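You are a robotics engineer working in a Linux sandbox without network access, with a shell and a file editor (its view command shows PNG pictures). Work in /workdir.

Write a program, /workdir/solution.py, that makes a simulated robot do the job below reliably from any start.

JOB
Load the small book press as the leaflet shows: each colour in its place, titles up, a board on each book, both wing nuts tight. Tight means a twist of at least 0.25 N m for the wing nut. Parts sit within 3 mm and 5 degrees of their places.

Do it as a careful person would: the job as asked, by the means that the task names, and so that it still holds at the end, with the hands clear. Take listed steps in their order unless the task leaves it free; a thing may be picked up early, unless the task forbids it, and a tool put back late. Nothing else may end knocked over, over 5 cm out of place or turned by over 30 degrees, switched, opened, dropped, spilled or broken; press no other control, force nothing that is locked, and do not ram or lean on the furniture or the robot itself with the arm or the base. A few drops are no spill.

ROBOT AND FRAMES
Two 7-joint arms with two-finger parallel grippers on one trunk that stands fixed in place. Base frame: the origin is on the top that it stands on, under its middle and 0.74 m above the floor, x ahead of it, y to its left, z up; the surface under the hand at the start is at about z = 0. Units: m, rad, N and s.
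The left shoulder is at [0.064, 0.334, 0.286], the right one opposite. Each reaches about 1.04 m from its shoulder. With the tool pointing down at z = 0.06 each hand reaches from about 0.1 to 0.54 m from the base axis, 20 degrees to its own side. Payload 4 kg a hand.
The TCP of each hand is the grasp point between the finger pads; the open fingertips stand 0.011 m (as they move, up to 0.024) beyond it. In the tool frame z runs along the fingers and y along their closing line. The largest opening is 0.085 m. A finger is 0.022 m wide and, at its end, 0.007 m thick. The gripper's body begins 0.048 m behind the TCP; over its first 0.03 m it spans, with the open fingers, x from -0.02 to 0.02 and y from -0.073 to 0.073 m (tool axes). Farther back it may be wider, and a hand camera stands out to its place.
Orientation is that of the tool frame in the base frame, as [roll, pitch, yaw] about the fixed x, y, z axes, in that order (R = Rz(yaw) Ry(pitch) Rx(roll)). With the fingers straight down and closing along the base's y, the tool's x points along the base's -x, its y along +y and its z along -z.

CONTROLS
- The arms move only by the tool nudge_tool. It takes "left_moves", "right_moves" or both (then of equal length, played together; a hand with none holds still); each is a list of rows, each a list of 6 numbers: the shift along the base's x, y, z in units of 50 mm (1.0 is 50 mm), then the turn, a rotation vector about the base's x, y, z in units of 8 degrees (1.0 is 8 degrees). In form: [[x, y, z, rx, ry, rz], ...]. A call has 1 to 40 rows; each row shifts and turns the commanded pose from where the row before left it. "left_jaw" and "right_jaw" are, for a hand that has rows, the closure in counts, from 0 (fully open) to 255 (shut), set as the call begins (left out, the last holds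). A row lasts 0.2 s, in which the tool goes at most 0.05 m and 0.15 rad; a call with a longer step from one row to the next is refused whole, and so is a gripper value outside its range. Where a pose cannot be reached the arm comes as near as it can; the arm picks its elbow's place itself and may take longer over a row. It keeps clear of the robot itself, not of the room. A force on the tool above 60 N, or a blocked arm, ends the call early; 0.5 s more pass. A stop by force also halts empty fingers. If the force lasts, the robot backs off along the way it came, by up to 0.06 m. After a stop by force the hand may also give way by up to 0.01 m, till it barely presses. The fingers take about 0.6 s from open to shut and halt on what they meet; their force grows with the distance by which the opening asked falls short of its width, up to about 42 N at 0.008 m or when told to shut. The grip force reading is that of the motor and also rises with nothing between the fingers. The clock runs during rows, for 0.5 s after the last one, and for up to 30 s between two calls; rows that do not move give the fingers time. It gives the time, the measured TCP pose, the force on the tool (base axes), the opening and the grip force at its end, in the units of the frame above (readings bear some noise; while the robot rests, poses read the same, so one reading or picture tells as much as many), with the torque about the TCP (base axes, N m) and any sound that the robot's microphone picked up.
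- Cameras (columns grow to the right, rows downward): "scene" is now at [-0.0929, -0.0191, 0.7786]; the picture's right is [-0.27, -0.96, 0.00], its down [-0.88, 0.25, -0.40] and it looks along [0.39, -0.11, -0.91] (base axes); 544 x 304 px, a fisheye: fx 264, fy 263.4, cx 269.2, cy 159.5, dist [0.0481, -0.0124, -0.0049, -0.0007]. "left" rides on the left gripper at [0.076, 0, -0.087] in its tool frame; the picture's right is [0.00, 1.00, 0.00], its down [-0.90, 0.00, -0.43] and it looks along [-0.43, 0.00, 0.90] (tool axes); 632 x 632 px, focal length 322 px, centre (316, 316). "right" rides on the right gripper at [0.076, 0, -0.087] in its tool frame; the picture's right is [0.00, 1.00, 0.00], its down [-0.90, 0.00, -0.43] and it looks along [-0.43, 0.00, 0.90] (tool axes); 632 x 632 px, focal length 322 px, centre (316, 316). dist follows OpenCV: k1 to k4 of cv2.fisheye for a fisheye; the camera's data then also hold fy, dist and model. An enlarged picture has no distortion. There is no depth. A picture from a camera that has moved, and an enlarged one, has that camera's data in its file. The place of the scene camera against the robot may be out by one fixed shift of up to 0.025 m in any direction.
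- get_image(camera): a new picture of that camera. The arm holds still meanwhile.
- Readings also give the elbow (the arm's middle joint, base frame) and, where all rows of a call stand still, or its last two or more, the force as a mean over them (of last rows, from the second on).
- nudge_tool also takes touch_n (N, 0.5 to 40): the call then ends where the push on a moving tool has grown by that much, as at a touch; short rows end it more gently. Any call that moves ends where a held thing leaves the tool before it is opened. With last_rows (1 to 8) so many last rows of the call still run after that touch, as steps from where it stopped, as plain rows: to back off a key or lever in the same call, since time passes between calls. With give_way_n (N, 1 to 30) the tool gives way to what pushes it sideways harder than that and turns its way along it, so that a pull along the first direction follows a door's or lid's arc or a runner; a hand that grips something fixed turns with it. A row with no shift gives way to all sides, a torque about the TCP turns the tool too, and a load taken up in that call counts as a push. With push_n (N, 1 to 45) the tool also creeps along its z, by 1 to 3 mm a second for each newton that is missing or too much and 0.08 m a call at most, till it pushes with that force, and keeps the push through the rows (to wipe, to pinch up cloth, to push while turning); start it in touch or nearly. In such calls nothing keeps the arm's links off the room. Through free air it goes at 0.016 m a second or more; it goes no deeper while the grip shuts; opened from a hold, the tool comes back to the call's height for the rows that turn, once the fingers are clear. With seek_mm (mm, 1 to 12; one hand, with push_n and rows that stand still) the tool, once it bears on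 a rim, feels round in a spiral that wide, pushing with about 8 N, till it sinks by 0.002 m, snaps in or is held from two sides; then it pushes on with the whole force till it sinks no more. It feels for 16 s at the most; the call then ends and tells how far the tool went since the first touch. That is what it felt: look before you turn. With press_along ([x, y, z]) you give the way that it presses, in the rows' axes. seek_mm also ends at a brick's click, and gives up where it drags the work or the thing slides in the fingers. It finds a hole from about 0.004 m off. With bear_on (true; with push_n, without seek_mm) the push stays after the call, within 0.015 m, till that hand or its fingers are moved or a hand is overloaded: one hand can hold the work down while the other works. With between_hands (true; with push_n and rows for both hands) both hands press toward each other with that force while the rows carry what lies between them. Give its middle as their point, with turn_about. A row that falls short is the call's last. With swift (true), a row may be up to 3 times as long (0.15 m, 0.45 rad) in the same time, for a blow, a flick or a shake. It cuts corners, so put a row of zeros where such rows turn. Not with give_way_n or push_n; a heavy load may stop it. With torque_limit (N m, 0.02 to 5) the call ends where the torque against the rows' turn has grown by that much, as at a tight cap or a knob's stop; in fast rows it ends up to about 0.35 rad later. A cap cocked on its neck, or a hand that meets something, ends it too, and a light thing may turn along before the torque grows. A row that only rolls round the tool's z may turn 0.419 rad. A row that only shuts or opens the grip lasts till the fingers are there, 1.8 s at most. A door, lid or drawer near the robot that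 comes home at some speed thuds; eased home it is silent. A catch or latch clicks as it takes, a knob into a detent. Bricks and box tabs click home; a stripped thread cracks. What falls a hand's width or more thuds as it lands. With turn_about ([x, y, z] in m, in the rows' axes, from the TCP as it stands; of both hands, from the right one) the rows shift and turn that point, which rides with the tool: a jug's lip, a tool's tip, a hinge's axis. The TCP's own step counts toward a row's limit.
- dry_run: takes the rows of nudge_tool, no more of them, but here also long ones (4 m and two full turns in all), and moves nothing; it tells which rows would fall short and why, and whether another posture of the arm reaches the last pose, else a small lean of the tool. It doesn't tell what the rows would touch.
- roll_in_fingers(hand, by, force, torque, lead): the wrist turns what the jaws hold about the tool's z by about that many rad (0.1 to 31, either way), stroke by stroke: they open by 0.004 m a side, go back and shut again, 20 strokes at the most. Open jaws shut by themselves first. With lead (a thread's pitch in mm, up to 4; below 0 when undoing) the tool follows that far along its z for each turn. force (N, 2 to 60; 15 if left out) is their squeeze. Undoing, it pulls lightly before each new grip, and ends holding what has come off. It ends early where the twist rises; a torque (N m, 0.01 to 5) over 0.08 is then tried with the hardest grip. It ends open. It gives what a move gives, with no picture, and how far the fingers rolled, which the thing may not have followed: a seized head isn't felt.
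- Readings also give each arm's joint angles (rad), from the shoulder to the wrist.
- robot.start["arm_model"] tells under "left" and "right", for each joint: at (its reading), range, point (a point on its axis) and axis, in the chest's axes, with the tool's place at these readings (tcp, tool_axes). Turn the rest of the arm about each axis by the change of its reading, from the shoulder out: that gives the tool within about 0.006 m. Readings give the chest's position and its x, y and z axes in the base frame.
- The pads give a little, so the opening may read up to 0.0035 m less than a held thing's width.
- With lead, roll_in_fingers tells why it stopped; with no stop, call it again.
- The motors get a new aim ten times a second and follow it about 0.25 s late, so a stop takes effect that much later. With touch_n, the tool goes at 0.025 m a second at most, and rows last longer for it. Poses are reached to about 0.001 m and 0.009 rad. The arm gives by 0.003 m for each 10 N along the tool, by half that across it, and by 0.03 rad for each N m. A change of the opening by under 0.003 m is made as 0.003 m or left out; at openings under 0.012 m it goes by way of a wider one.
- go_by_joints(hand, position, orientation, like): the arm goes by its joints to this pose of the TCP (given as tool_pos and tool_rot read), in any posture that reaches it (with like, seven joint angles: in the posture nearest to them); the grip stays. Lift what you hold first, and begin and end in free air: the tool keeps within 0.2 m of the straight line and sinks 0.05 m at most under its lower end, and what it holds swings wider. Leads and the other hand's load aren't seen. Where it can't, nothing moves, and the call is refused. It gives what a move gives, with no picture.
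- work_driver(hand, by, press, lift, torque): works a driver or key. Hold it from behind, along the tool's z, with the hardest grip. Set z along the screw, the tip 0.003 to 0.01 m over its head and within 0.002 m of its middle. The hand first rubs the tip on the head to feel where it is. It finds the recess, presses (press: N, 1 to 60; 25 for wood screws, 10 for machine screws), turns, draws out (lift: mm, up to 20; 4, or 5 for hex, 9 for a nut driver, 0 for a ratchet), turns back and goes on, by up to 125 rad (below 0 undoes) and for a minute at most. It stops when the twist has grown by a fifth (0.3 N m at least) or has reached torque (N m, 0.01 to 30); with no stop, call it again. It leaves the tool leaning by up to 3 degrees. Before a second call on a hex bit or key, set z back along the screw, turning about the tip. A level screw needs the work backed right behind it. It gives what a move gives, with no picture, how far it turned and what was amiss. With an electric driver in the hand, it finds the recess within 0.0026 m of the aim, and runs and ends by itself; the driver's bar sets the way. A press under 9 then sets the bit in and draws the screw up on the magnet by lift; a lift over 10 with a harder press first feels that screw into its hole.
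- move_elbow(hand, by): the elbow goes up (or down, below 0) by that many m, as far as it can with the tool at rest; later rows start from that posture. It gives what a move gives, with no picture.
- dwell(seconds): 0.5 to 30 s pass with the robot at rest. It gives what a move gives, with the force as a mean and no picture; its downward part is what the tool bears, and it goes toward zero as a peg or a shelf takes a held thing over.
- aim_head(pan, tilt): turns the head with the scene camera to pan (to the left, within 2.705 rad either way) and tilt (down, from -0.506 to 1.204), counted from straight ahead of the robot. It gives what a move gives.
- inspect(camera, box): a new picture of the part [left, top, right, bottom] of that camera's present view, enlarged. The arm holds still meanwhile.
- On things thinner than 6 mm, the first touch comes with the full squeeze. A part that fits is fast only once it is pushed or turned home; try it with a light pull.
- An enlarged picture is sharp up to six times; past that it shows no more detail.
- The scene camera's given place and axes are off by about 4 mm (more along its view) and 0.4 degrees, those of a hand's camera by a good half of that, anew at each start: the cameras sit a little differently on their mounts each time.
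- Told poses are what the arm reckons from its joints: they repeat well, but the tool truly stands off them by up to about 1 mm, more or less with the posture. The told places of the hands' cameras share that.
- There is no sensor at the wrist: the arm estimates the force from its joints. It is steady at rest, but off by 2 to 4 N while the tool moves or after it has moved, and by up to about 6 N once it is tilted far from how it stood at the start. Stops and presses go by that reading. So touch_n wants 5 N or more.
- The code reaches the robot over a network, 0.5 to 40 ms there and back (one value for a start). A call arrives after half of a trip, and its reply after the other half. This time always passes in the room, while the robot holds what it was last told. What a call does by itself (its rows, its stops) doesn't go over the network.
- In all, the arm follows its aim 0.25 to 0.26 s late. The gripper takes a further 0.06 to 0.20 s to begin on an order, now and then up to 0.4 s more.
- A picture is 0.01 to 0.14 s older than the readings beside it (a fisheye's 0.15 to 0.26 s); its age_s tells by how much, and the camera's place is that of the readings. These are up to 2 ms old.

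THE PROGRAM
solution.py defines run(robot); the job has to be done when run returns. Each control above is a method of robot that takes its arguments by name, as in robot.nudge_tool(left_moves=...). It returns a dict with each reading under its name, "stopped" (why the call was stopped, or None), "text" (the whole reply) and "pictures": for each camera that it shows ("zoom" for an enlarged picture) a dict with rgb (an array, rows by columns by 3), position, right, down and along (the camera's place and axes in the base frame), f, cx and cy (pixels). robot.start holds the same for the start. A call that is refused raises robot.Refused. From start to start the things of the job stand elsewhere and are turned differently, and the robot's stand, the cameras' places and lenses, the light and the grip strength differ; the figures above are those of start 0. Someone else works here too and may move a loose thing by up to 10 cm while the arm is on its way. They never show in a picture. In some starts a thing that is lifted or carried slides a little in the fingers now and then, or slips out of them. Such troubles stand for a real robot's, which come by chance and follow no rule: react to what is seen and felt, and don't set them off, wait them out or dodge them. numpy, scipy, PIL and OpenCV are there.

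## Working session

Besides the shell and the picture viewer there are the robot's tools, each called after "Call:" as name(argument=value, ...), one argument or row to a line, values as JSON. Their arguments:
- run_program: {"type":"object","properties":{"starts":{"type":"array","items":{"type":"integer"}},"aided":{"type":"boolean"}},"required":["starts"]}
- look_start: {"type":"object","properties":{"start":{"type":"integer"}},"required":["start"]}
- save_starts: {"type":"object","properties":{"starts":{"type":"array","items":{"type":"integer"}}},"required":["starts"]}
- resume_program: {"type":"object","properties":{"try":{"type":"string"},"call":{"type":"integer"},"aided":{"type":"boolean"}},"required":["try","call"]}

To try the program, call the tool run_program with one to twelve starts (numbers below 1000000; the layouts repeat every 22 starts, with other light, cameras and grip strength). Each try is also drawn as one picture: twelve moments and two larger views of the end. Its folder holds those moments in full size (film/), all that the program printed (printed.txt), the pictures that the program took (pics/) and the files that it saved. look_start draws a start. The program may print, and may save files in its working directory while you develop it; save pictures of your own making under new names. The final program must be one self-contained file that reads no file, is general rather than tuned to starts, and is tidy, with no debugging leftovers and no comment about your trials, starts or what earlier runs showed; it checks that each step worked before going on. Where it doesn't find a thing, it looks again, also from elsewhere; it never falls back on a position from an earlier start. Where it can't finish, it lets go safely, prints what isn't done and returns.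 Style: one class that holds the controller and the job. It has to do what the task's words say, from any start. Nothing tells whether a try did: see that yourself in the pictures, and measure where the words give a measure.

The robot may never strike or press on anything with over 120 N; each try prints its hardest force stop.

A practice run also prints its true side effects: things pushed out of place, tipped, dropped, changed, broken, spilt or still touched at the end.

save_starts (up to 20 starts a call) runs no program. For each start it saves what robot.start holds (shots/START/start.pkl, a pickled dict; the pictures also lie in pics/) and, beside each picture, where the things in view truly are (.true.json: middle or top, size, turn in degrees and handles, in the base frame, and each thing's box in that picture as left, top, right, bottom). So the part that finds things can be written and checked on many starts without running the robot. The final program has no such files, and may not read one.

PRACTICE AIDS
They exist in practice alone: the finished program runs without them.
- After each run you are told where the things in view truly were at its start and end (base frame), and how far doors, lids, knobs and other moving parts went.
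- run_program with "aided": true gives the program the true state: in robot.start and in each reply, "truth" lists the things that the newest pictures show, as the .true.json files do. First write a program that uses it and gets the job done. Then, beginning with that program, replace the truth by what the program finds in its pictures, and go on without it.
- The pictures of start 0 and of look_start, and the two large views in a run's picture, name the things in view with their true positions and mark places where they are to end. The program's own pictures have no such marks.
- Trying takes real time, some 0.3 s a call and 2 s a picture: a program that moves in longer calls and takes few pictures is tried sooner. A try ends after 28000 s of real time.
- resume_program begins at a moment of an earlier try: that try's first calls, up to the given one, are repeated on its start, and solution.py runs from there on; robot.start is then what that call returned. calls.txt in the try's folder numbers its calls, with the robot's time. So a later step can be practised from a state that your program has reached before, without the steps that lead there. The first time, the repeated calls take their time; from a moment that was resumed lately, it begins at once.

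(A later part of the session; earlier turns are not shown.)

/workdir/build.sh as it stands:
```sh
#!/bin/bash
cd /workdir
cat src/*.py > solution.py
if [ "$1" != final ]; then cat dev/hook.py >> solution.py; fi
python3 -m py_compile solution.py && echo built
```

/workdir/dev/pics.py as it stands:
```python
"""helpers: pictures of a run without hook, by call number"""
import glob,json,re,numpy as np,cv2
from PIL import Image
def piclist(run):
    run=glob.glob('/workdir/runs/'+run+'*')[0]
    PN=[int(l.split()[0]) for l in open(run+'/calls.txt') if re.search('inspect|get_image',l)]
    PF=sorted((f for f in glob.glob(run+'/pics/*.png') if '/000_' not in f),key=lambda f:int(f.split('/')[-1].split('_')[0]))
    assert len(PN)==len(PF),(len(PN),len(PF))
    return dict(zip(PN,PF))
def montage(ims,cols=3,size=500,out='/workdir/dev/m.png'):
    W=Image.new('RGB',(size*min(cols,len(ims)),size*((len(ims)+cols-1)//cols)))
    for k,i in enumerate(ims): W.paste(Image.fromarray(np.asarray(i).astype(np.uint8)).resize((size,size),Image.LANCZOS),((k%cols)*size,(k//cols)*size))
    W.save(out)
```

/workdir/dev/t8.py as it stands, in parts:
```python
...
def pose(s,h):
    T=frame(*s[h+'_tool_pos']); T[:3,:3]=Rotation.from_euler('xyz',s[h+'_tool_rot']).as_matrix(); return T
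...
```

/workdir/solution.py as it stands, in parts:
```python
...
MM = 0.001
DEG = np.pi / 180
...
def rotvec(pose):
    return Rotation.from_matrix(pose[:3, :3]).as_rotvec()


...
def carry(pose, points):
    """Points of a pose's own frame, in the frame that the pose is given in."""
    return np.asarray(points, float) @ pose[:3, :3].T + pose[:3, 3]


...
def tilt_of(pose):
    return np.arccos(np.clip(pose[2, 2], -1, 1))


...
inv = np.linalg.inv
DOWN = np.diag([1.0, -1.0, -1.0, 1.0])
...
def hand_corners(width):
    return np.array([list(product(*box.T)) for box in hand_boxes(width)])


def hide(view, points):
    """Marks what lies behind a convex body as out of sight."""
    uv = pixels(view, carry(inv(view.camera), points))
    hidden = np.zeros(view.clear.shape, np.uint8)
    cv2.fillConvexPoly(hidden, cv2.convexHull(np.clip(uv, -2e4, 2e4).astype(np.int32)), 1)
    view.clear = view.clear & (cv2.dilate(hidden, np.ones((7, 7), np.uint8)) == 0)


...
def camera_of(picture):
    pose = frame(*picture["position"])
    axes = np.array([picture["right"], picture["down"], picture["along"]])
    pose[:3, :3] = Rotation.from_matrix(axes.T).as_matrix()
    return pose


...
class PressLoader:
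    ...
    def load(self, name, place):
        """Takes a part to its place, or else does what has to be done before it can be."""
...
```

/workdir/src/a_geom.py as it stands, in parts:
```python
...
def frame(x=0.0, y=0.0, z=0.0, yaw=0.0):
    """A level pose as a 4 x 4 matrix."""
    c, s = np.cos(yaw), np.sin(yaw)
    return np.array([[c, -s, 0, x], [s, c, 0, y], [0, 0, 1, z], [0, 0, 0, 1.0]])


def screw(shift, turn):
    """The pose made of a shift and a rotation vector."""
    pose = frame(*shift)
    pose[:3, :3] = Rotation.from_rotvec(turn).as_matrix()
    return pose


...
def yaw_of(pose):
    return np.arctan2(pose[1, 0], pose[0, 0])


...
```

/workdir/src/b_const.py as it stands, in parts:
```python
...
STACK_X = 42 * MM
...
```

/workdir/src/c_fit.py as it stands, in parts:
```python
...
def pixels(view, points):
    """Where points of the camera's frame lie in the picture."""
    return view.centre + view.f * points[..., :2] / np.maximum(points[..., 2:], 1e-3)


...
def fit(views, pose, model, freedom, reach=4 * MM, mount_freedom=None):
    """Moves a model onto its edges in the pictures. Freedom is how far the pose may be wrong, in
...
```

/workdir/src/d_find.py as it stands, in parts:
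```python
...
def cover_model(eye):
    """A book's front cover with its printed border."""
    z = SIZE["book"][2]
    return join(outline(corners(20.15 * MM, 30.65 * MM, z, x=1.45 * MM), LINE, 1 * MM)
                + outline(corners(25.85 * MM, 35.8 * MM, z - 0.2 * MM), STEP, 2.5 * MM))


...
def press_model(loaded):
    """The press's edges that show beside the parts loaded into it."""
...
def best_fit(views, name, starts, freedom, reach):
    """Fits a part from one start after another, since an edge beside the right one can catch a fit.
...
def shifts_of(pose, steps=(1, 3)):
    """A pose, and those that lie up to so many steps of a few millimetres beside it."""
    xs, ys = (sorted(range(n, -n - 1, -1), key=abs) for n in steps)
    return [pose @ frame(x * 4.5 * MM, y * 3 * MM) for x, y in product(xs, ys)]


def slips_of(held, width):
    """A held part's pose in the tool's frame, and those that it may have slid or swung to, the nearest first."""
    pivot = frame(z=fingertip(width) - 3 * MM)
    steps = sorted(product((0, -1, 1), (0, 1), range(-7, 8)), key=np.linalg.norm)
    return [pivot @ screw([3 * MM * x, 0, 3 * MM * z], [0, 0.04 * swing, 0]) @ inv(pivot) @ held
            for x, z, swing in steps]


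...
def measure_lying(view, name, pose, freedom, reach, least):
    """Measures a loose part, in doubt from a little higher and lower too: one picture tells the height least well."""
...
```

View /workdir/dev/m.png

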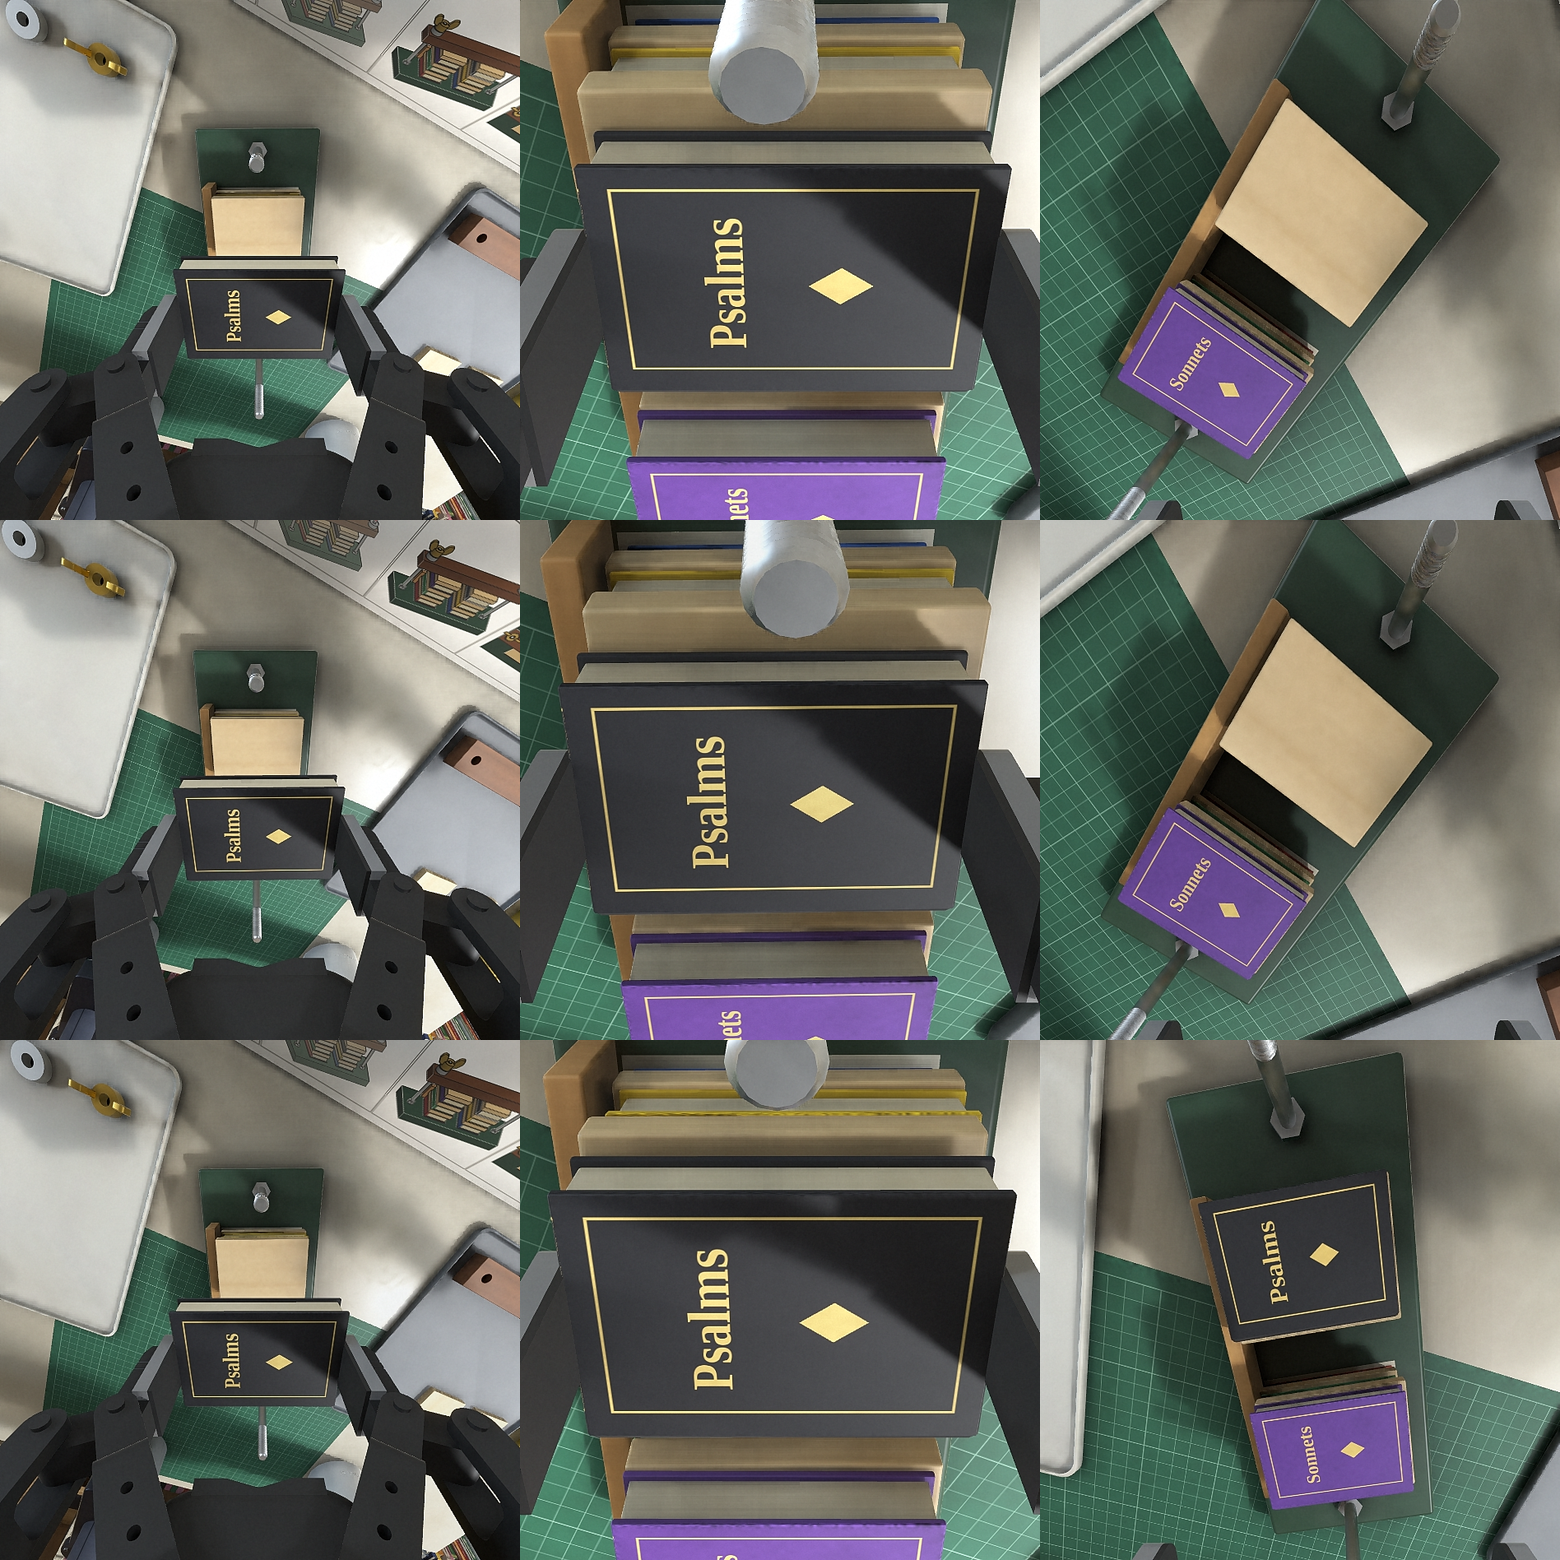

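```bash
cd /workdir && ./build.sh && sed -n '/^def slips_of/,/^def /p;/^def best_fit/,/^def /p;/^def measure(/,/^def /p;/^def past_fence/,/^def /p' src/d_find.py src/c_fit.py src/d_grip.py; cat src/c_fit.py
```

```text
built
def best_fit(views, name, starts, freedom, reach):
    """Fits a part from one start after another, since an edge beside the right one can catch a fit.
    The first start is the likeliest, so its fit stands unless another one is clearly better."""
    fits = []
    for start in starts:
        found = fit(views, start, cover_model if name in BOOKS else MODELS[name], freedom, reach)
        if name == "board":
            found.strength -= 1.5 * np.mean([overshoot(view, found.pose) for view in views])
        fits.append(found)
        if found.strength > FULL:
            break
    return max(fits, key=lambda each: each.strength + 0.07 * (each is fits[0]))


def shifts_of(pose, steps=(1, 3)):
def slips_of(held, width):
    """A held part's pose in the tool's frame, and those that it may have slid or swung to, the nearest first."""
    pivot = frame(z=fingertip(width) - 3 * MM)
    steps = sorted(product((0, -1, 1), (0, 1), range(-7, 8)), key=np.linalg.norm)
    return [pivot @ screw([3 * MM * x, 0, 3 * MM * z], [0, 0.04 * swing, 0]) @ inv(pivot) @ held
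            for x, z, swing in steps]


def measure(views, name, pose, freedom, reach=4 * MM):
def measure(views, name, pose, freedom, reach=4 * MM):
    """A part's pose from its edges, starting from a near one, with how sure it is from 0 to 1."""
    freedom = np.array(freedom) * [1, 1, 1, 1, 1, 1e-4 if name == "collar" else 1]
    part = fit(views, pose, MODELS[kind_of(name)], freedom, reach)
    if name in BOOKS:
        pose, titled = right_way_round(views, part.pose)
        if pose is None:
            part.support = 0.0
        elif titled and min(facing(view, pose) for view in views) > 0.35:
            part = best_fit(views, name, shifts_of(pose), freedom, 2 * MM)
        else:
            part.pose = pose
    part.name = name
    part.merit = part.support * max(colour_match(view, name, part.pose) for view in views)
    return part


def measure_lying(view, name, pose, freedom, reach, least):
def past_fence(view, press):
    """A view of the press's load, of which the fence hides some from a camera behind it."""
    if carry(inv(press), view.camera[:3, 3])[1] > FENCE_Y:
        hide(view, box_of(press @ frame(0, FENCE_Y, BASE[2]), FENCE))
    return view


def clearance(tool, width, points):


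# ---------------------------------------------------------------- fitting a model to pictures
# A model is an array with a row for each point on an edge: place (3), direction (3), kind and
# the number of its stroke. Outlines run anticlockwise, so that the inside is on their left.

STEP, LIGHT, LINE = range(3)  # any change; inside lighter; a thin line


def stroke(a, b, kind=STEP, pitch=1.5 * MM):
    a, b = np.asarray(a, float), np.asarray(b, float)
    length = np.linalg.norm(b - a)
    n = max(3, int(length / pitch))
    points = a + np.linspace(0.06, 0.94, n)[:, None] * (b - a)
    return np.c_[points, np.tile((b - a) / length, (n, 1)), np.full(n, kind)]


def corners(half_x, half_y, z, x=0.0, y=0.0):
    return np.array([[x - half_x, y - half_y, z], [x + half_x, y - half_y, z],
                     [x + half_x, y + half_y, z], [x - half_x, y + half_y, z]])


def outline(points, kind=STEP, pitch=1.5 * MM):
    return [stroke(a, b, kind, pitch) for a, b in zip(points, np.roll(points, -1, 0))]


def arc(radius, z, kind=STEP, x=0.0, start=0.0, span=2 * np.pi, n=48):
    a = start + (np.arange(n) + 0.5) * span / n
    return np.c_[x + radius * np.cos(a), radius * np.sin(a), np.full(n, z),
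                 -np.sin(a), np.cos(a), np.zeros(n), np.full(n, kind)]


def join(strokes):
    return np.vstack([np.c_[s, np.full(len(s), k)] for k, s in enumerate(strokes)])


def pixels(view, points):
    """Where points of the camera's frame lie in the picture."""
    return view.centre + view.f * points[..., :2] / np.maximum(points[..., 2:], 1e-3)


def sample(image, uv):
    uv = uv.astype(np.float32)
    return cv2.remap(image, uv[..., 0], uv[..., 1], cv2.INTER_LINEAR, borderMode=cv2.BORDER_REPLICATE)


def in_sight(view, uv, margin=2):
    size = np.array(view.image.shape[1::-1])
    inside = np.all((uv >= margin) & (uv < size - 1 - margin), -1)
    at = np.clip(np.rint(uv).astype(int), 0, size - 1)
    return inside & view.clear[at[..., 1], at[..., 0]]


def find_edges(view, pose, model, reach):
    """Looks across each of the model's edges, as far as reach, for its like in the picture."""
    to_camera = inv(view.camera) @ pose
    rows = model(inv(to_camera)[:3, 3])
    points = carry(to_camera, rows[:, :3])
    uv = pixels(view, points)
    along = pixels(view, points + 1e-4 * rows[:, 3:6] @ to_camera[:3, :3].T) - uv
    along /= np.linalg.norm(along, axis=1, keepdims=True) + 1e-12
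    seen = in_sight(view, uv)
    rows, uv, along, depth = rows[seen], uv[seen], along[seen], points[seen, 2]
    if len(rows) < 8:
        return None
    across = np.c_[-along[:, 1], along[:, 0]]
    scale = view.f / np.median(depth)
    span = max(2.5, reach * scale)
    step = max(0.5, span / 16)
    blur = float(np.round(max(0.8, step), 1))
    if blur not in view.blurred:
        view.blurred[blur] = cv2.GaussianBlur(view.image, (0, 0), blur)
    lag = max(1, int(round(1.0 / step)))
    wide = max(lag, int(round(max(1.5, 0.6 * MM * scale) / step)))
    n = int(np.ceil(span / step))
    offsets = np.arange(-n - wide, n + wide + 1) * step
    line = uv[:, None] + offsets[None, :, None] * across[:, None]
    side = max(1.0, min(0.4 * MM * scale, 2.0)) * along[:, None]
    profile = sum(sample(view.blurred[blur], line + k * side) for k in (-1, 0, 1)) / 3

    def shifted(k):
        return profile[:, wide + k:wide + k + 2 * n + 1]

    light = shifted(0).mean((1, 2))[:, None] + 20
    change = (shifted(-lag) - shifted(lag)) / light[..., None]
    ridge = np.sqrt(np.maximum(((shifted(0) - shifted(-wide)) * (shifted(0) - shifted(wide))).mean(-1), 0)) / light
    kind = rows[:, 6:7]
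    response = np.select([kind == STEP, kind == LIGHT], [np.sqrt((change ** 2).mean(-1)), change.mean(-1)],
                         ridge - 0.01)
    response = np.maximum(response, 0)
    pooled = response.copy()
    for number in np.unique(rows[:, 7]):
        own = rows[:, 7] == number
        pooled[own] = cv2.blur(np.sqrt(response[own]), (1, 5), borderType=cv2.BORDER_REPLICATE) ** 2
    peaks = (pooled[:, 1:-1] >= pooled[:, :-2]) & (pooled[:, 1:-1] > pooled[:, 2:])
    near = np.exp(-1.5 * (np.arange(1 - n, n) / n) ** 2)
    best = np.argmax(np.sqrt(pooled[:, 1:-1]) * peaks * near, 1) + 1
    each = np.arange(len(rows))
    left, top, right = (pooled[each, best + k] for k in (-1, 0, 1))
    fine = np.clip(0.5 * (left - right) / np.minimum(left - 2 * top + right, -1e-9), -0.5, 0.5)
    found = peaks.any(1) & (top > 0.018)
    return SimpleNamespace(points=rows[:, :3], stroke=rows[:, 7], across=across, scale=scale,
                           weight=found * np.minimum(1, top / 0.06),
                           at=uv + ((best - n + fine) * step)[:, None] * across)


def misses(view, pose, edges):
    """How far (m) the model's edges lie from those found, and how that changes with the model's
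    pose and with the camera's, each moved in its own frame."""
    to_camera = inv(view.camera) @ pose
    points = carry(to_camera, edges.points)
    miss = np.sum((pixels(view, points) - edges.at) * edges.across, 1) / edges.scale
    slope = np.c_[edges.across, -np.sum(edges.across * points[:, :2], 1) / points[:, 2]]
    slope *= view.f / points[:, 2:] / edges.scale
    own = slope @ to_camera[:3, :3]
    return miss, np.c_[own, np.cross(edges.points, own)], -np.c_[slope, np.cross(points, slope)]


def fit(views, pose, model, freedom, reach=4 * MM, mount_freedom=None):
    """Moves a model onto its edges in the pictures. Freedom is how far the pose may be wrong, in
    its own frame. With mount_freedom the camera's place on the hand is put right as well."""
    first, mend = pose, np.eye(4)
    told = [view.camera for view in views]
    spread = np.r_[freedom, np.full(6, 1e-9) if mount_freedom is None else mount_freedom]
    grain = max(0.12 * MM, 0.45 * np.linalg.norm(told[0][:3, 3] - pose[:3, 3]) / views[0].f)
    reaches = [r for r in reach * 0.6 ** np.arange(8) if r > 0.7 * MM] + [0.7 * MM] * 2
    for reach in reaches:
        found = [(view, edges) for view in views if (edges := find_edges(view, pose, model, reach))]
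        if not found:
            return SimpleNamespace(pose=pose, mend=mend, support=0.0, strength=0.0)
        weight = np.concatenate([edges.weight for _, edges in found])
        for soft in np.maximum(grain, reach * np.array([0.5, 0.3, 0.2, 0.15])):
            miss, by_pose, by_mount = (np.concatenate(x) for x in zip(*(misses(v, pose, e) for v, e in found)))
            trust = weight / (1 + (miss / soft) ** 2) ** 2 / (5 * soft) ** 2
            slope = np.c_[by_pose, by_mount]
            gone = np.concatenate([np.r_[d[:3, 3], rotvec(d)] for d in (inv(first) @ pose, mend)])
            stiffness = slope.T @ (slope * trust[:, None]) + np.diag(spread ** -2.0)
            change = -np.linalg.solve(stiffness, slope.T @ (trust * miss) + gone / spread ** 2)
            pose, mend = pose @ screw(change[:3], change[3:6]), mend @ screw(change[6:9], change[9:])
            for view, camera in zip(views, told):
                view.camera = camera @ mend
    met = weight * (np.abs(miss) < 2.5 * grain)
    return SimpleNamespace(pose=pose, mend=mend, support=np.mean(met > 0), strength=np.mean(met))
```

Call:
run_program(
  starts=[213],
)

```text
start 213: the program ran to its end; ended at 1185 s after 652 calls; force stops 0; side effects: none; picture: runs/089_start213/film.png
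truly, at the start (base frame, m): small book press middle [0.329, -0.069, 0.066], turned 25.0 degrees; miniature book middle [0.351, 0.202, 0.011], turned -88.0 degrees; pressing board middle [0.26, -0.281, 0.009], turned -95.0 degrees; miniature book middle [0.254, 0.284, 0.011], turned -93.0 degrees; pressing board middle [0.256, -0.363, 0.009], turned -92.0 degrees; miniature book middle [0.253, 0.12, 0.011], turned -89.0 degrees; pressing board middle [0.252, -0.445, 0.009], turned -90.0 degrees; miniature book middle [0.351, 0.12, 0.011], turned -88.0 degrees; pressing board middle [0.358, -0.286, 0.009], turned -95.0 degrees; miniature book middle [0.253, 0.202, 0.011], turned -93.0 degrees; pressing board middle [0.354, -0.368, 0.009], turned -92.0 degrees; miniature book middle [0.352, 0.284, 0.011], turned -89.0 degrees; pressing board middle [0.35, -0.45, 0.009], turned -90.0 degrees; press beam middle [0.437, -0.372, 0.013], turned -93.0 degrees; steel collar middle [0.432, 0.226, 0.009], turned -90.0 degrees; steel collar middle [0.431, 0.176, 0.009], turned -90.0 degrees
truly, at the end (base frame, m): small book press middle [0.329, -0.069, 0.066], turned 25.0 degrees; miniature book middle [0.292, -0.087, 0.029], turned 25.0 degrees; pressing board middle [0.291, -0.087, 0.086], turned 25.0 degrees; miniature book middle [0.367, -0.051, 0.029], turned 25.0 degrees; pressing board middle [0.292, -0.088, 0.04], turned 25.0 degrees; miniature book middle [0.291, -0.087, 0.052], turned 25.0 degrees; pressing board middle [0.367, -0.051, 0.086], turned 25.0 degrees; miniature book middle [0.367, -0.051, 0.052], turned 25.0 degrees; pressing board middle [0.368, -0.051, 0.04], turned 25.0 degrees; miniature book middle [0.29, -0.086, 0.075], turned 24.0 degrees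; pressing board middle [0.291, -0.088, 0.063], turned 25.0 degrees; miniature book middle [0.367, -0.051, 0.075], turned 25.0 degrees; pressing board middle [0.367, -0.051, 0.063], turned 25.0 degrees; press beam middle [0.329, -0.069, 0.099], turned 24.0 degrees; steel collar middle [0.236, -0.111, 0.113], turned -126.0 degrees; steel collar middle [0.422, -0.026, 0.113], turned -96.0 degrees
[43] survey 5s 17 least merit 0.82
[652] The press is loaded and both wing nuts are tight.
boa 0.5,-1.4/0.4/1.00 | sw0.03 | g2.8@106 | g2.7@114 | g1.1@29 | g0.3@25 | T0.95 | g-0.3@154 | T0.68 | boa 0.1,-1.0/0.2/1.00 | boa 0.0,-0.2/0.3/1.00 least confirms []
calls 652 cpu 46
```

```bash
cd /workdir && sed -n '/^def cover_model/,/^MODELS/p' src/d_find.py src/c_fit.py | head -70; sed -n 1,60p src/d_find.py; cat > dev/rep213.py <<'E'
import sys,json,pickle,builtins,numpy as np; sys.path.insert(0,'dev'); sys.path.insert(0,'.')
from pics import *
import solution as S
from solution import *
print=builtins.print
np.set_printoptions(precision=2,suppress=True,linewidth=200)
D=pickle.load(open('runs/089_start213/log.pkl','rb'))
k=sorted(n for n in D['snap'] if isinstance(n,int))[9]
X=pickle.loads(D['snap'][k]); P=piclist('088_start213')
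def view_of(n,hand,width):
    j=json.load(open(P[n][:-3]+'json')); img=np.array(Image.open(P[n]).convert('RGB'))
    cam=camera_of(j); tool=cam@inv(X['mount'][hand])
    v=SimpleNamespace(image=img.astype(np.float32),camera=cam@X['mend'][hand],f=j['f'],centre=np.array([j['cx'],j['cy']])-0.5,clear=np.ones(img.shape[:2],bool),blurred={},cast=X['cast'][hand])
    for box in hand_corners(round(width,3))[:-2]: hide(v,carry(tool,box))
    return v,tool
if __name__=='__main__':
  for c,a,b in ((242,245,248),(286,289,292),(385,388,391)):
    v,tool=view_of(c,'left',0.082)
    part=[p for p in X['loose'] if p.name=='black'][0]
    f=measure_lying(v,'black',part.pose,[0.005,0.005,0.001,0.007,0.007,0.1],4*MM,0.5)
    held=inv(tool)@f.pose
    print(c,'held',held[:3,3]*1e3,np.degrees(rotvec(inv(DOWN)@held)),f.support)
    for n in (a,b):
        v,tool=view_of(n,'left',0.07); closing=np.abs(held[1,:2])
        freedom=np.r_[0.005-0.002*closing,0.002,0.012+0.04*closing,0.03]
        fs=[fit([v],tool@s,cover_model,freedom,3*MM) for s in slips_of(held,0.07)]
        r=best_fit([v],'black',[tool@s for s in slips_of(held,0.07)],freedom,3*MM)
        h0=inv(tool)@fs[0].pose
        print('  ',n,'first',h0[:3,3]*1e3,'tilt %.1f s %.2f'%(tilt_of(fs[0].pose)/DEG,fs[0].strength))
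        held=inv(tool)@r.pose
        print('  ',n,'best ',held[:3,3]*1e3,'tilt %.1f s %.2f'%(tilt_of(r.pose)/DEG,r.strength),'tool tilt %.1f'%(180-tilt_of(tool)/DEG),'z %.1f'%(r.pose[2,3]*1e3))
E
python3 dev/rep213.py
```

```text
def cover_model(eye):
    """A book's front cover with its printed border."""
    z = SIZE["book"][2]
    return join(outline(corners(20.15 * MM, 30.65 * MM, z, x=1.45 * MM), LINE, 1 * MM)
                + outline(corners(25.85 * MM, 35.8 * MM, z - 0.2 * MM), STEP, 2.5 * MM))


def flanks(radius, low, high, eye, x=0.0):
    toward = np.arctan2(eye[1], eye[0] - x)
    aside = radius * np.array([-np.sin(toward), np.cos(toward), 0])
    return [stroke([x, 0, low] + k * aside, [x, 0, high] + k * aside, pitch=2 * MM) for k in (-1, 1)]


def drum_strokes(radius, bore, height, eye):
    near, far = (height, 0) if eye[2] > height / 2 else (0, height)
    toward = np.arctan2(eye[1], eye[0])
    strokes = [arc(radius, near), arc(bore, near, n=32), arc(radius, far, start=toward - 1, span=2, n=18)]
    return strokes + flanks(radius, 0, height, eye) * int(abs(eye[2]) < np.hypot(*eye[:2]))


def collar_model(eye):
    return join(drum_strokes(SIZE["collar"][0] / 2, 4.5 * MM, SIZE["collar"][2], eye))


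def wing_rims(half=WING_HALF):
    return [np.c_[side * WING[:, 0], np.full(len(WING), face * half), WING[:, 1]]
            for side in (-1, 1) for face in (-1, 1)]


def nut_model(eye):
    hub = join(drum_strokes(HUB_RADIUS, 4.3 * MM, HUB_HEIGHT, eye))
    hub = hub[(np.abs(hub[:, 1]) > 3.5 * MM) | (np.abs(hub[:, 0]) < 7 * MM) | (hub[:, 2] < 3 * MM)]
    wings = join([stroke(a, b, pitch=1.2 * MM) for rim in wing_rims() for a, b in zip(rim, rim[1:])
                  if a[1] * (eye[1] - a[1]) > 0 or np.cross(b - a, [0, a[0], 0]) @ (eye - a) > 0])
    wings[:, 7] += hub[:, 7].max() + 1
    boxes = [([x - 5 * MM, -2 * MM, 10 * MM], [x + 5 * MM, 2 * MM, 22 * MM]) for x in (-16 * MM, 16 * MM)]
    return unhidden(np.vstack([hub, wings]), eye, boxes)


def post_strokes(eye, x, low):
    """A post's two flanks from the height low up, and its tip."""
    toward = np.arctan2(eye[1], eye[0] - x)
    strokes = [arc(TIP_RADIUS, POST_TOP, x=x, n=24),
               arc(POST_RADIUS, POST_TOP - 2 * MM, x=x, start=toward + 1.3, span=2 * np.pi - 2.6, n=20)]
    if np.hypot(eye[1], eye[0] - x) > 3 * POST_RADIUS:
        strokes += flanks(POST_RADIUS - 0.1 * MM, low, POST_TOP - 3 * MM, eye, x)
    return strokes


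def rounded_strokes(size, eye, rounding, y=0.0, z=0.0):
    """The silhouette of a box with rounded edges: for each side its top edge, or its foot if that shows."""
    half = size[:2] / 2 - 0.4 * rounding
    top = outline(corners(*half, z + size[2] - 0.4 * rounding, y=y), pitch=2.5 * MM)
    foot = outline(corners(*half, z + 0.4 * rounding, y=y), pitch=2.5 * MM)
    facing = np.array([y - eye[1], eye[0], eye[1] - y, -eye[0]]) - half[[1, 0, 1, 0]]
    shown = facing * size[2] / max(eye[2] - z, 0.01) > 0.5 * MM
    return [low if shows else high for high, low, shows in zip(top, foot, shown)]


def patch_strokes(x):
    return outline(corners(*PATCH / 2, BASE[2] + 0.2 * MM, x=x), LIGHT)


def fence_box():
    return ([-FENCE[0] / 2, FENCE_Y - FENCE[1] / 2, BASE[2]],
            [FENCE[0] / 2, FENCE_Y + FENCE[1] / 2, BASE[2] + FENCE[2]])


def patches_model(eye):
    return unhidden(join(patch_strokes(-STACK_X) + patch_strokes(STACK_X)), eye, [fence_box()])


# ---------------------------------------------------------------- the parts' shapes

def kind_of(name):
    return "book" if name in BOOKS else name


def size_of(name):
    return SIZE[kind_of(name)]


def box_of(pose, size):
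    """The corners of a box that stands on a pose."""
    return carry(pose, np.vstack([corners(*size[:2] / 2, z) for z in (0, size[2])]))


def cloud(pose, size, pitch=4 * MM):
    """Points that fill a box which stands on a pose."""
    steps = [np.linspace(0, side, int(side / pitch) + 2) for side in size]
    return carry(pose, np.stack(np.meshgrid(*steps), -1).reshape(-1, 3) - [*size[:2] / 2, 0])


def gaps(pose, size, points):
    """How far points lie outside a box that stands on a pose; below 0 inside it."""
    return (np.abs(carry(inv(pose), points) - [0, 0, size[2] / 2]) - size / 2).max(1)


def middle_of(name, pose):
    return carry(pose, [0, 0, size_of(name)[2] / 2])


def floor_of(name, pose):
    """The height of a part's lowest point."""
    size = size_of(name)
    if name == "collar":
        points = np.vstack([arc(size[0] / 2, z)[:, :3] for z in (0, size[2])])
    elif name == "nut":
        points = np.vstack([arc(HUB_RADIUS + 1 * MM, z)[:, :3] for z in (0, HUB_HEIGHT)] + wing_rims(2 * WING_HALF))
    else:
        points = box_of(np.eye(4), size)
    return carry(pose, points)[:, 2].min()


def turned(name, roll, pitch=0, yaw=0):
    """A turn of a part about its middle, given in degrees."""
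    middle, turn = frame(z=size_of(name)[2] / 2), np.eye(4)
    turn[:3, :3] = Rotation.from_euler("xyz", [roll, pitch, yaw], degrees=True).as_matrix()
    return middle @ turn @ inv(middle)


def resting(name, roll, pitch):
    """A part's pose when it rests so turned on z = 0, with its middle over the origin."""
    pose = turned(name, roll, pitch)
    return raised(pose, -floor_of(name, pose))


def overlap(a, b):
    """Whether two parts that were seen would fill the same space."""
    size = size_of(a.name)
242 held [-0.32 -0.31 19.33] [ 0.16 -0.25  0.05] 0.8926174496644296
   245 first [ 1.   -1.48 18.62] tilt 1.3 s 0.57
   245 best  [-0.89  0.43 23.78] tilt 1.0 s 0.90 tool tilt 0.6 z 166.5
   248 first [-0.16  0.31 24.29] tilt 3.4 s 0.86
   248 best  [-0.16  0.31 24.29] tilt 3.4 s 0.86 tool tilt 5.2 z 70.2
286 held [ 0.13 -0.58 18.23] [ 0.55 -0.44 -0.15] 0.8993288590604027
   289 first [-0.45 -1.39 18.91] tilt 1.9 s 0.46
   289 best  [ 5.53 -1.56 17.72] tilt 4.9 s 0.92 tool tilt 1.2 z 171.6
   292 first [ 5.75 -1.82 17.43] tilt 0.3 s 0.81
   292 best  [ 5.75 -1.82 17.43] tilt 0.3 s 0.81 tool tilt 4.7 z 75.7
385 held [ 1.07  0.35 18.47] [ 0.02 -0.28  0.15] 0.9060402684563759
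   388 first [ 1.06  0.32 18.8 ] tilt 0.1 s 0.85
   388 best  [ 1.06  0.32 18.8 ] tilt 0.1 s 0.85 tool tilt 0.4 z 170.5
   391 first [ 0.97  0.34 18.83] tilt 0.2 s 0.84
   391 best  [ 0.97  0.34 18.83] tilt 0.2 s 0.84 tool tilt 0.2 z 74.9
```

```bash
cd /workdir && cat > dev/rep213b.py <<'E'
import sys; sys.path.insert(0,'dev')
from rep213 import *
import builtins; print=builtins.print
import cv2
ims=[]
for n in (245,248,289,292,388,391):
    v,tool=view_of(n,'left',0.07)
    held=frame(z=0.0187)@DOWN@frame(yaw=0)
    if n==245:
        vv,t2=view_of(242,'left',0.082); part=[p for p in X['loose'] if p.name=='black'][0]
        H=inv(t2)@measure_lying(vv,'black',part.pose,[0.005,0.005,0.001,0.007,0.007,0.1],4*MM,0.5).pose
    res=[]
    for x in range(-6,9,2):
      for z in range(-2,9,2):
        for sw in (-8,-4,0,4,8):
            s=frame(x*MM,0,z*MM)@H@screw([0,0,0],[0,sw*DEG,0])
            f=fit([v],tool@s,cover_model,[0.01,0.003,0.01,0.02,0.2,0.03],2*MM)
            h=inv(tool)@f.pose; res.append((round(f.strength,2),round(f.support,2),tuple(np.round(h[:3,3]*1e3,0)),tuple(np.round(np.degrees(rotvec(inv(H)@h)),0)),f.pose))
    res.sort(key=lambda r:-r[0]); seen=[]
    print(n)
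    for r in res:
        if not any(np.abs(np.array(r[2])-q[2]).max()<1.5 and np.abs(np.array(r[3])-q[3]).max()<1.5 for q in seen):
            seen.append(r); print('   ',r[0],r[1],np.array(r[2]),np.array(r[3]))
        if len(seen)==4: break
    img=v.image.astype(np.uint8).copy(); k=2; img=cv2.resize(img,None,fx=k,fy=k,interpolation=cv2.INTER_CUBIC)
    uv=pixels(v,carry(inv(v.camera)@seen[0][4],cover_model(None)[:,:3]))
    for u in uv: cv2.circle(img,tuple(np.round((u+0.5)*k).astype(int)),2,(255,0,0),-1)
    if n in (245,289,388): img=img[520:1020,380:880]
    ims.append(img)
montage([ims[i] for i in (0,2,4,1,3,5)],3,520)
E
python3 dev/rep213b.py
```

```text
245
    0.92 0.96 [-1.  0. 24.] [-0.  1.  0.]
    0.92 0.95 [ 8. -1. 15.] [-0. -8. -0.]
    0.9 0.9 [ 0.  0. 24.] [ 0. -2. -0.]
    0.86 0.91 [ 5. -1. 17.] [-0. -3. -0.]
248
    0.86 0.86 [-0.  0. 24.] [ 0. -2. -0.]
    0.84 0.84 [ 4. -1. 20.] [-0. -5.  0.]
    0.8 0.81 [ 6. -2. 18.] [-0. -6.  0.]
    0.73 0.76 [ 7. -2. 17.] [ 0.  1. -1.]
289
    0.96 0.99 [ 7. -2. 16.] [ 0. -5.  0.]
    0.94 0.94 [ 0.  0. 24.] [ 0.  0. -0.]
    0.9 0.9 [-0.  0. 24.] [ 0. -2.  0.]
    0.9 0.9 [ 4. -1. 20.] [-0. -3.  1.]
292
    0.85 0.85 [-0.  0. 24.] [1. 0. 0.]
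    0.84 0.85 [ 5. -1. 19.] [ 0. -4.  1.]
    0.82 0.82 [ 6. -2. 17.] [ 0. -4.  1.]
    0.78 0.8 [ 3. -1. 20.] [ 0. -3.  1.]
388
    0.88 0.92 [ 4.  0. 16.] [-0.  9. -0.]
    0.87 0.89 [ 5.  0. 17.] [-0.  7. -0.]
    0.86 0.88 [ 1.  0. 18.] [ 0. -2. -0.]
    0.85 0.85 [ 1.  0. 19.] [-0. -0.  0.]
391
    0.88 0.89 [ 1.  0. 19.] [-0.  0. -0.]
    0.73 0.75 [ 7.  0. 19.] [ 0. -2. -0.]
    0.69 0.7 [-5. -2. 25.] [-0.  5.  0.]
    0.69 0.76 [ 0.  0. 20.] [ 0. 11. -0.]
```

View /workdir/dev/m.png

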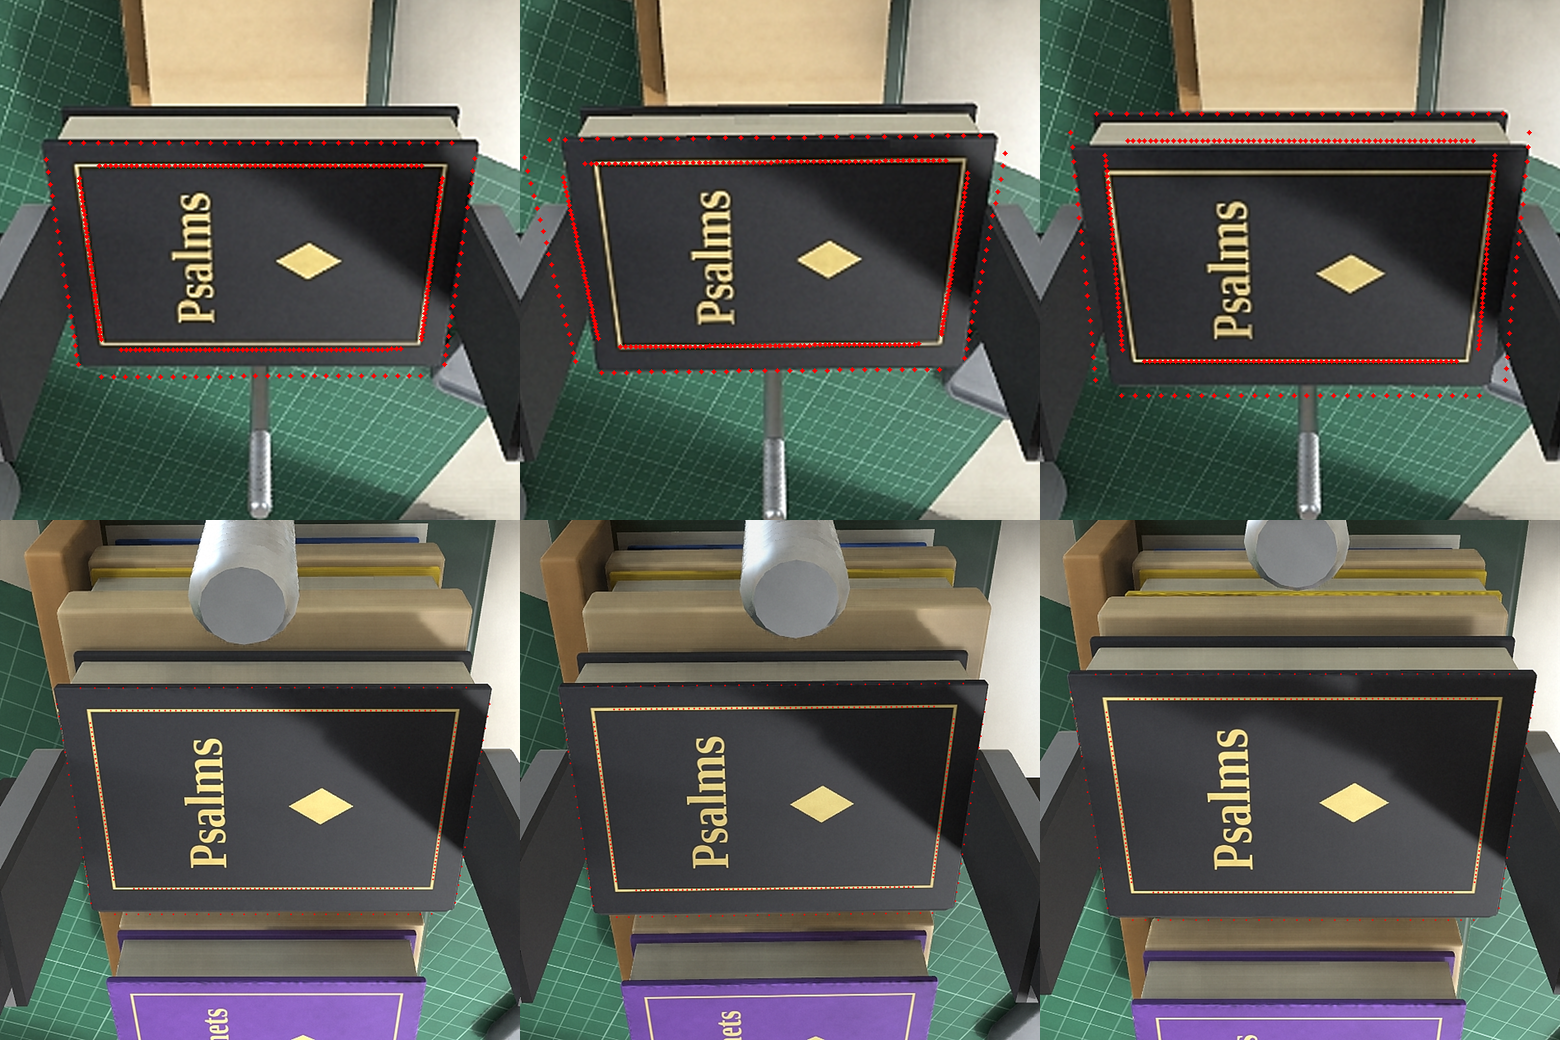

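```bash
cd /workdir && sed -n '/^def overshoot/,/^def best_fit/p;/^def right_way_round/,/^def /p;/^def colours_at/,/^def /p' src/d_find.py; cat > dev/rep213c.py <<'E'
import sys; sys.path.insert(0,'dev')
from rep213 import *
import builtins; print=builtins.print
place=frame(STACK_X,0,0.022+0.023+0.014)
for n,h in ((213,'right'),(276,'left'),(322,'left'),(357,'left'),(377,'left')):
    v,tool=view_of(n,h,0.085)
    press=fit([v],X['press'][h],press_model(X['loaded']),[0.008,0.008,0.0007,0.002,0.002,0.06],4*MM).pose
    f=best_fit([v],'board',shifts_of(press@place),[0.005,0.005,0.001,0.005,0.005,0.1],3*MM)
    e=inv(press@place)@f.pose; print(n,e[:3,3]*1e3,np.degrees(yaw_of(e)),f.support)
montage([Image.open(P[n]).convert('RGB') for n in (322,335,357,362,368,371)],3,520)
E
python3 dev/rep213c.py
```

```text
def colours_at(view, pose, points):
    """The picture's colours at points of a pose's frame, and which of them are in sight."""
    points = carry(inv(view.camera) @ pose, points)
    uv = pixels(view, points)
    return sample(view.image, uv.reshape(-1, uv.shape[-2], 2)).reshape(points.shape), in_sight(view, uv)


def search(view, stencil, floor, middle, half, most):
def right_way_round(views, pose):
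    """A book's pose, turned so that its title is where the pictures show it, and whether they do.
    The back cover is plain; what has print at both ends of a face is no book."""
    poses = [pose @ turned("book", roll, 0, yaw) for roll in (0, 180) for yaw in (0, 180)]
    amounts = np.array([lettering(views, each) for each in poses])
    best = int(np.argmax(np.nan_to_num(amounts)))
    if amounts[best] > PRINTED:
        if amounts[best ^ 1] > max(PRINTED, amounts[best] / 2.5):
            return None, False
        return poses[best], True
    return poses[2 * int(amounts[:2].max() <= PRINTED)], False


def colour_match(view, name, pose):
def overshoot(view, pose):
    """The share of a board's rim that has another colour than the rest, so that it is no part of it."""
    half, middle = SIZE["board"] / 2, middle_of("board", np.eye(4))
    edges = MODELS["board"](carry(inv(pose), view.camera[:3, 3]))[:, :3] - middle
    rim = np.vstack([np.clip(edges, inset - half, half - inset) + middle for inset in (1 * MM, 2 * MM)])
    rgb, seen = colours_at(view, pose, rim)
    tints = tint(view, rgb[seen])
    return np.mean(np.clip(np.linalg.norm(tints - np.median(tints, 0), axis=1) / 0.1 - 1, 0, 1)) if seen.any() else 1.0


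def best_fit(views, name, starts, freedom, reach):
213 [ 0.91 -0.26 -0.03] 0.10446358025943536 1.0
276 [ 0.99 -1.1   0.43] 0.0384859892650113 1.0
322 [ 2.25 -3.04  0.45] -0.18955911196109052 1.0
357 [-4.13 -3.15 -0.09] -0.30671995095419263 0.9635036496350365
377 [ 0.02 -0.71 -0.19] 0.2370447718993238 1.0
```

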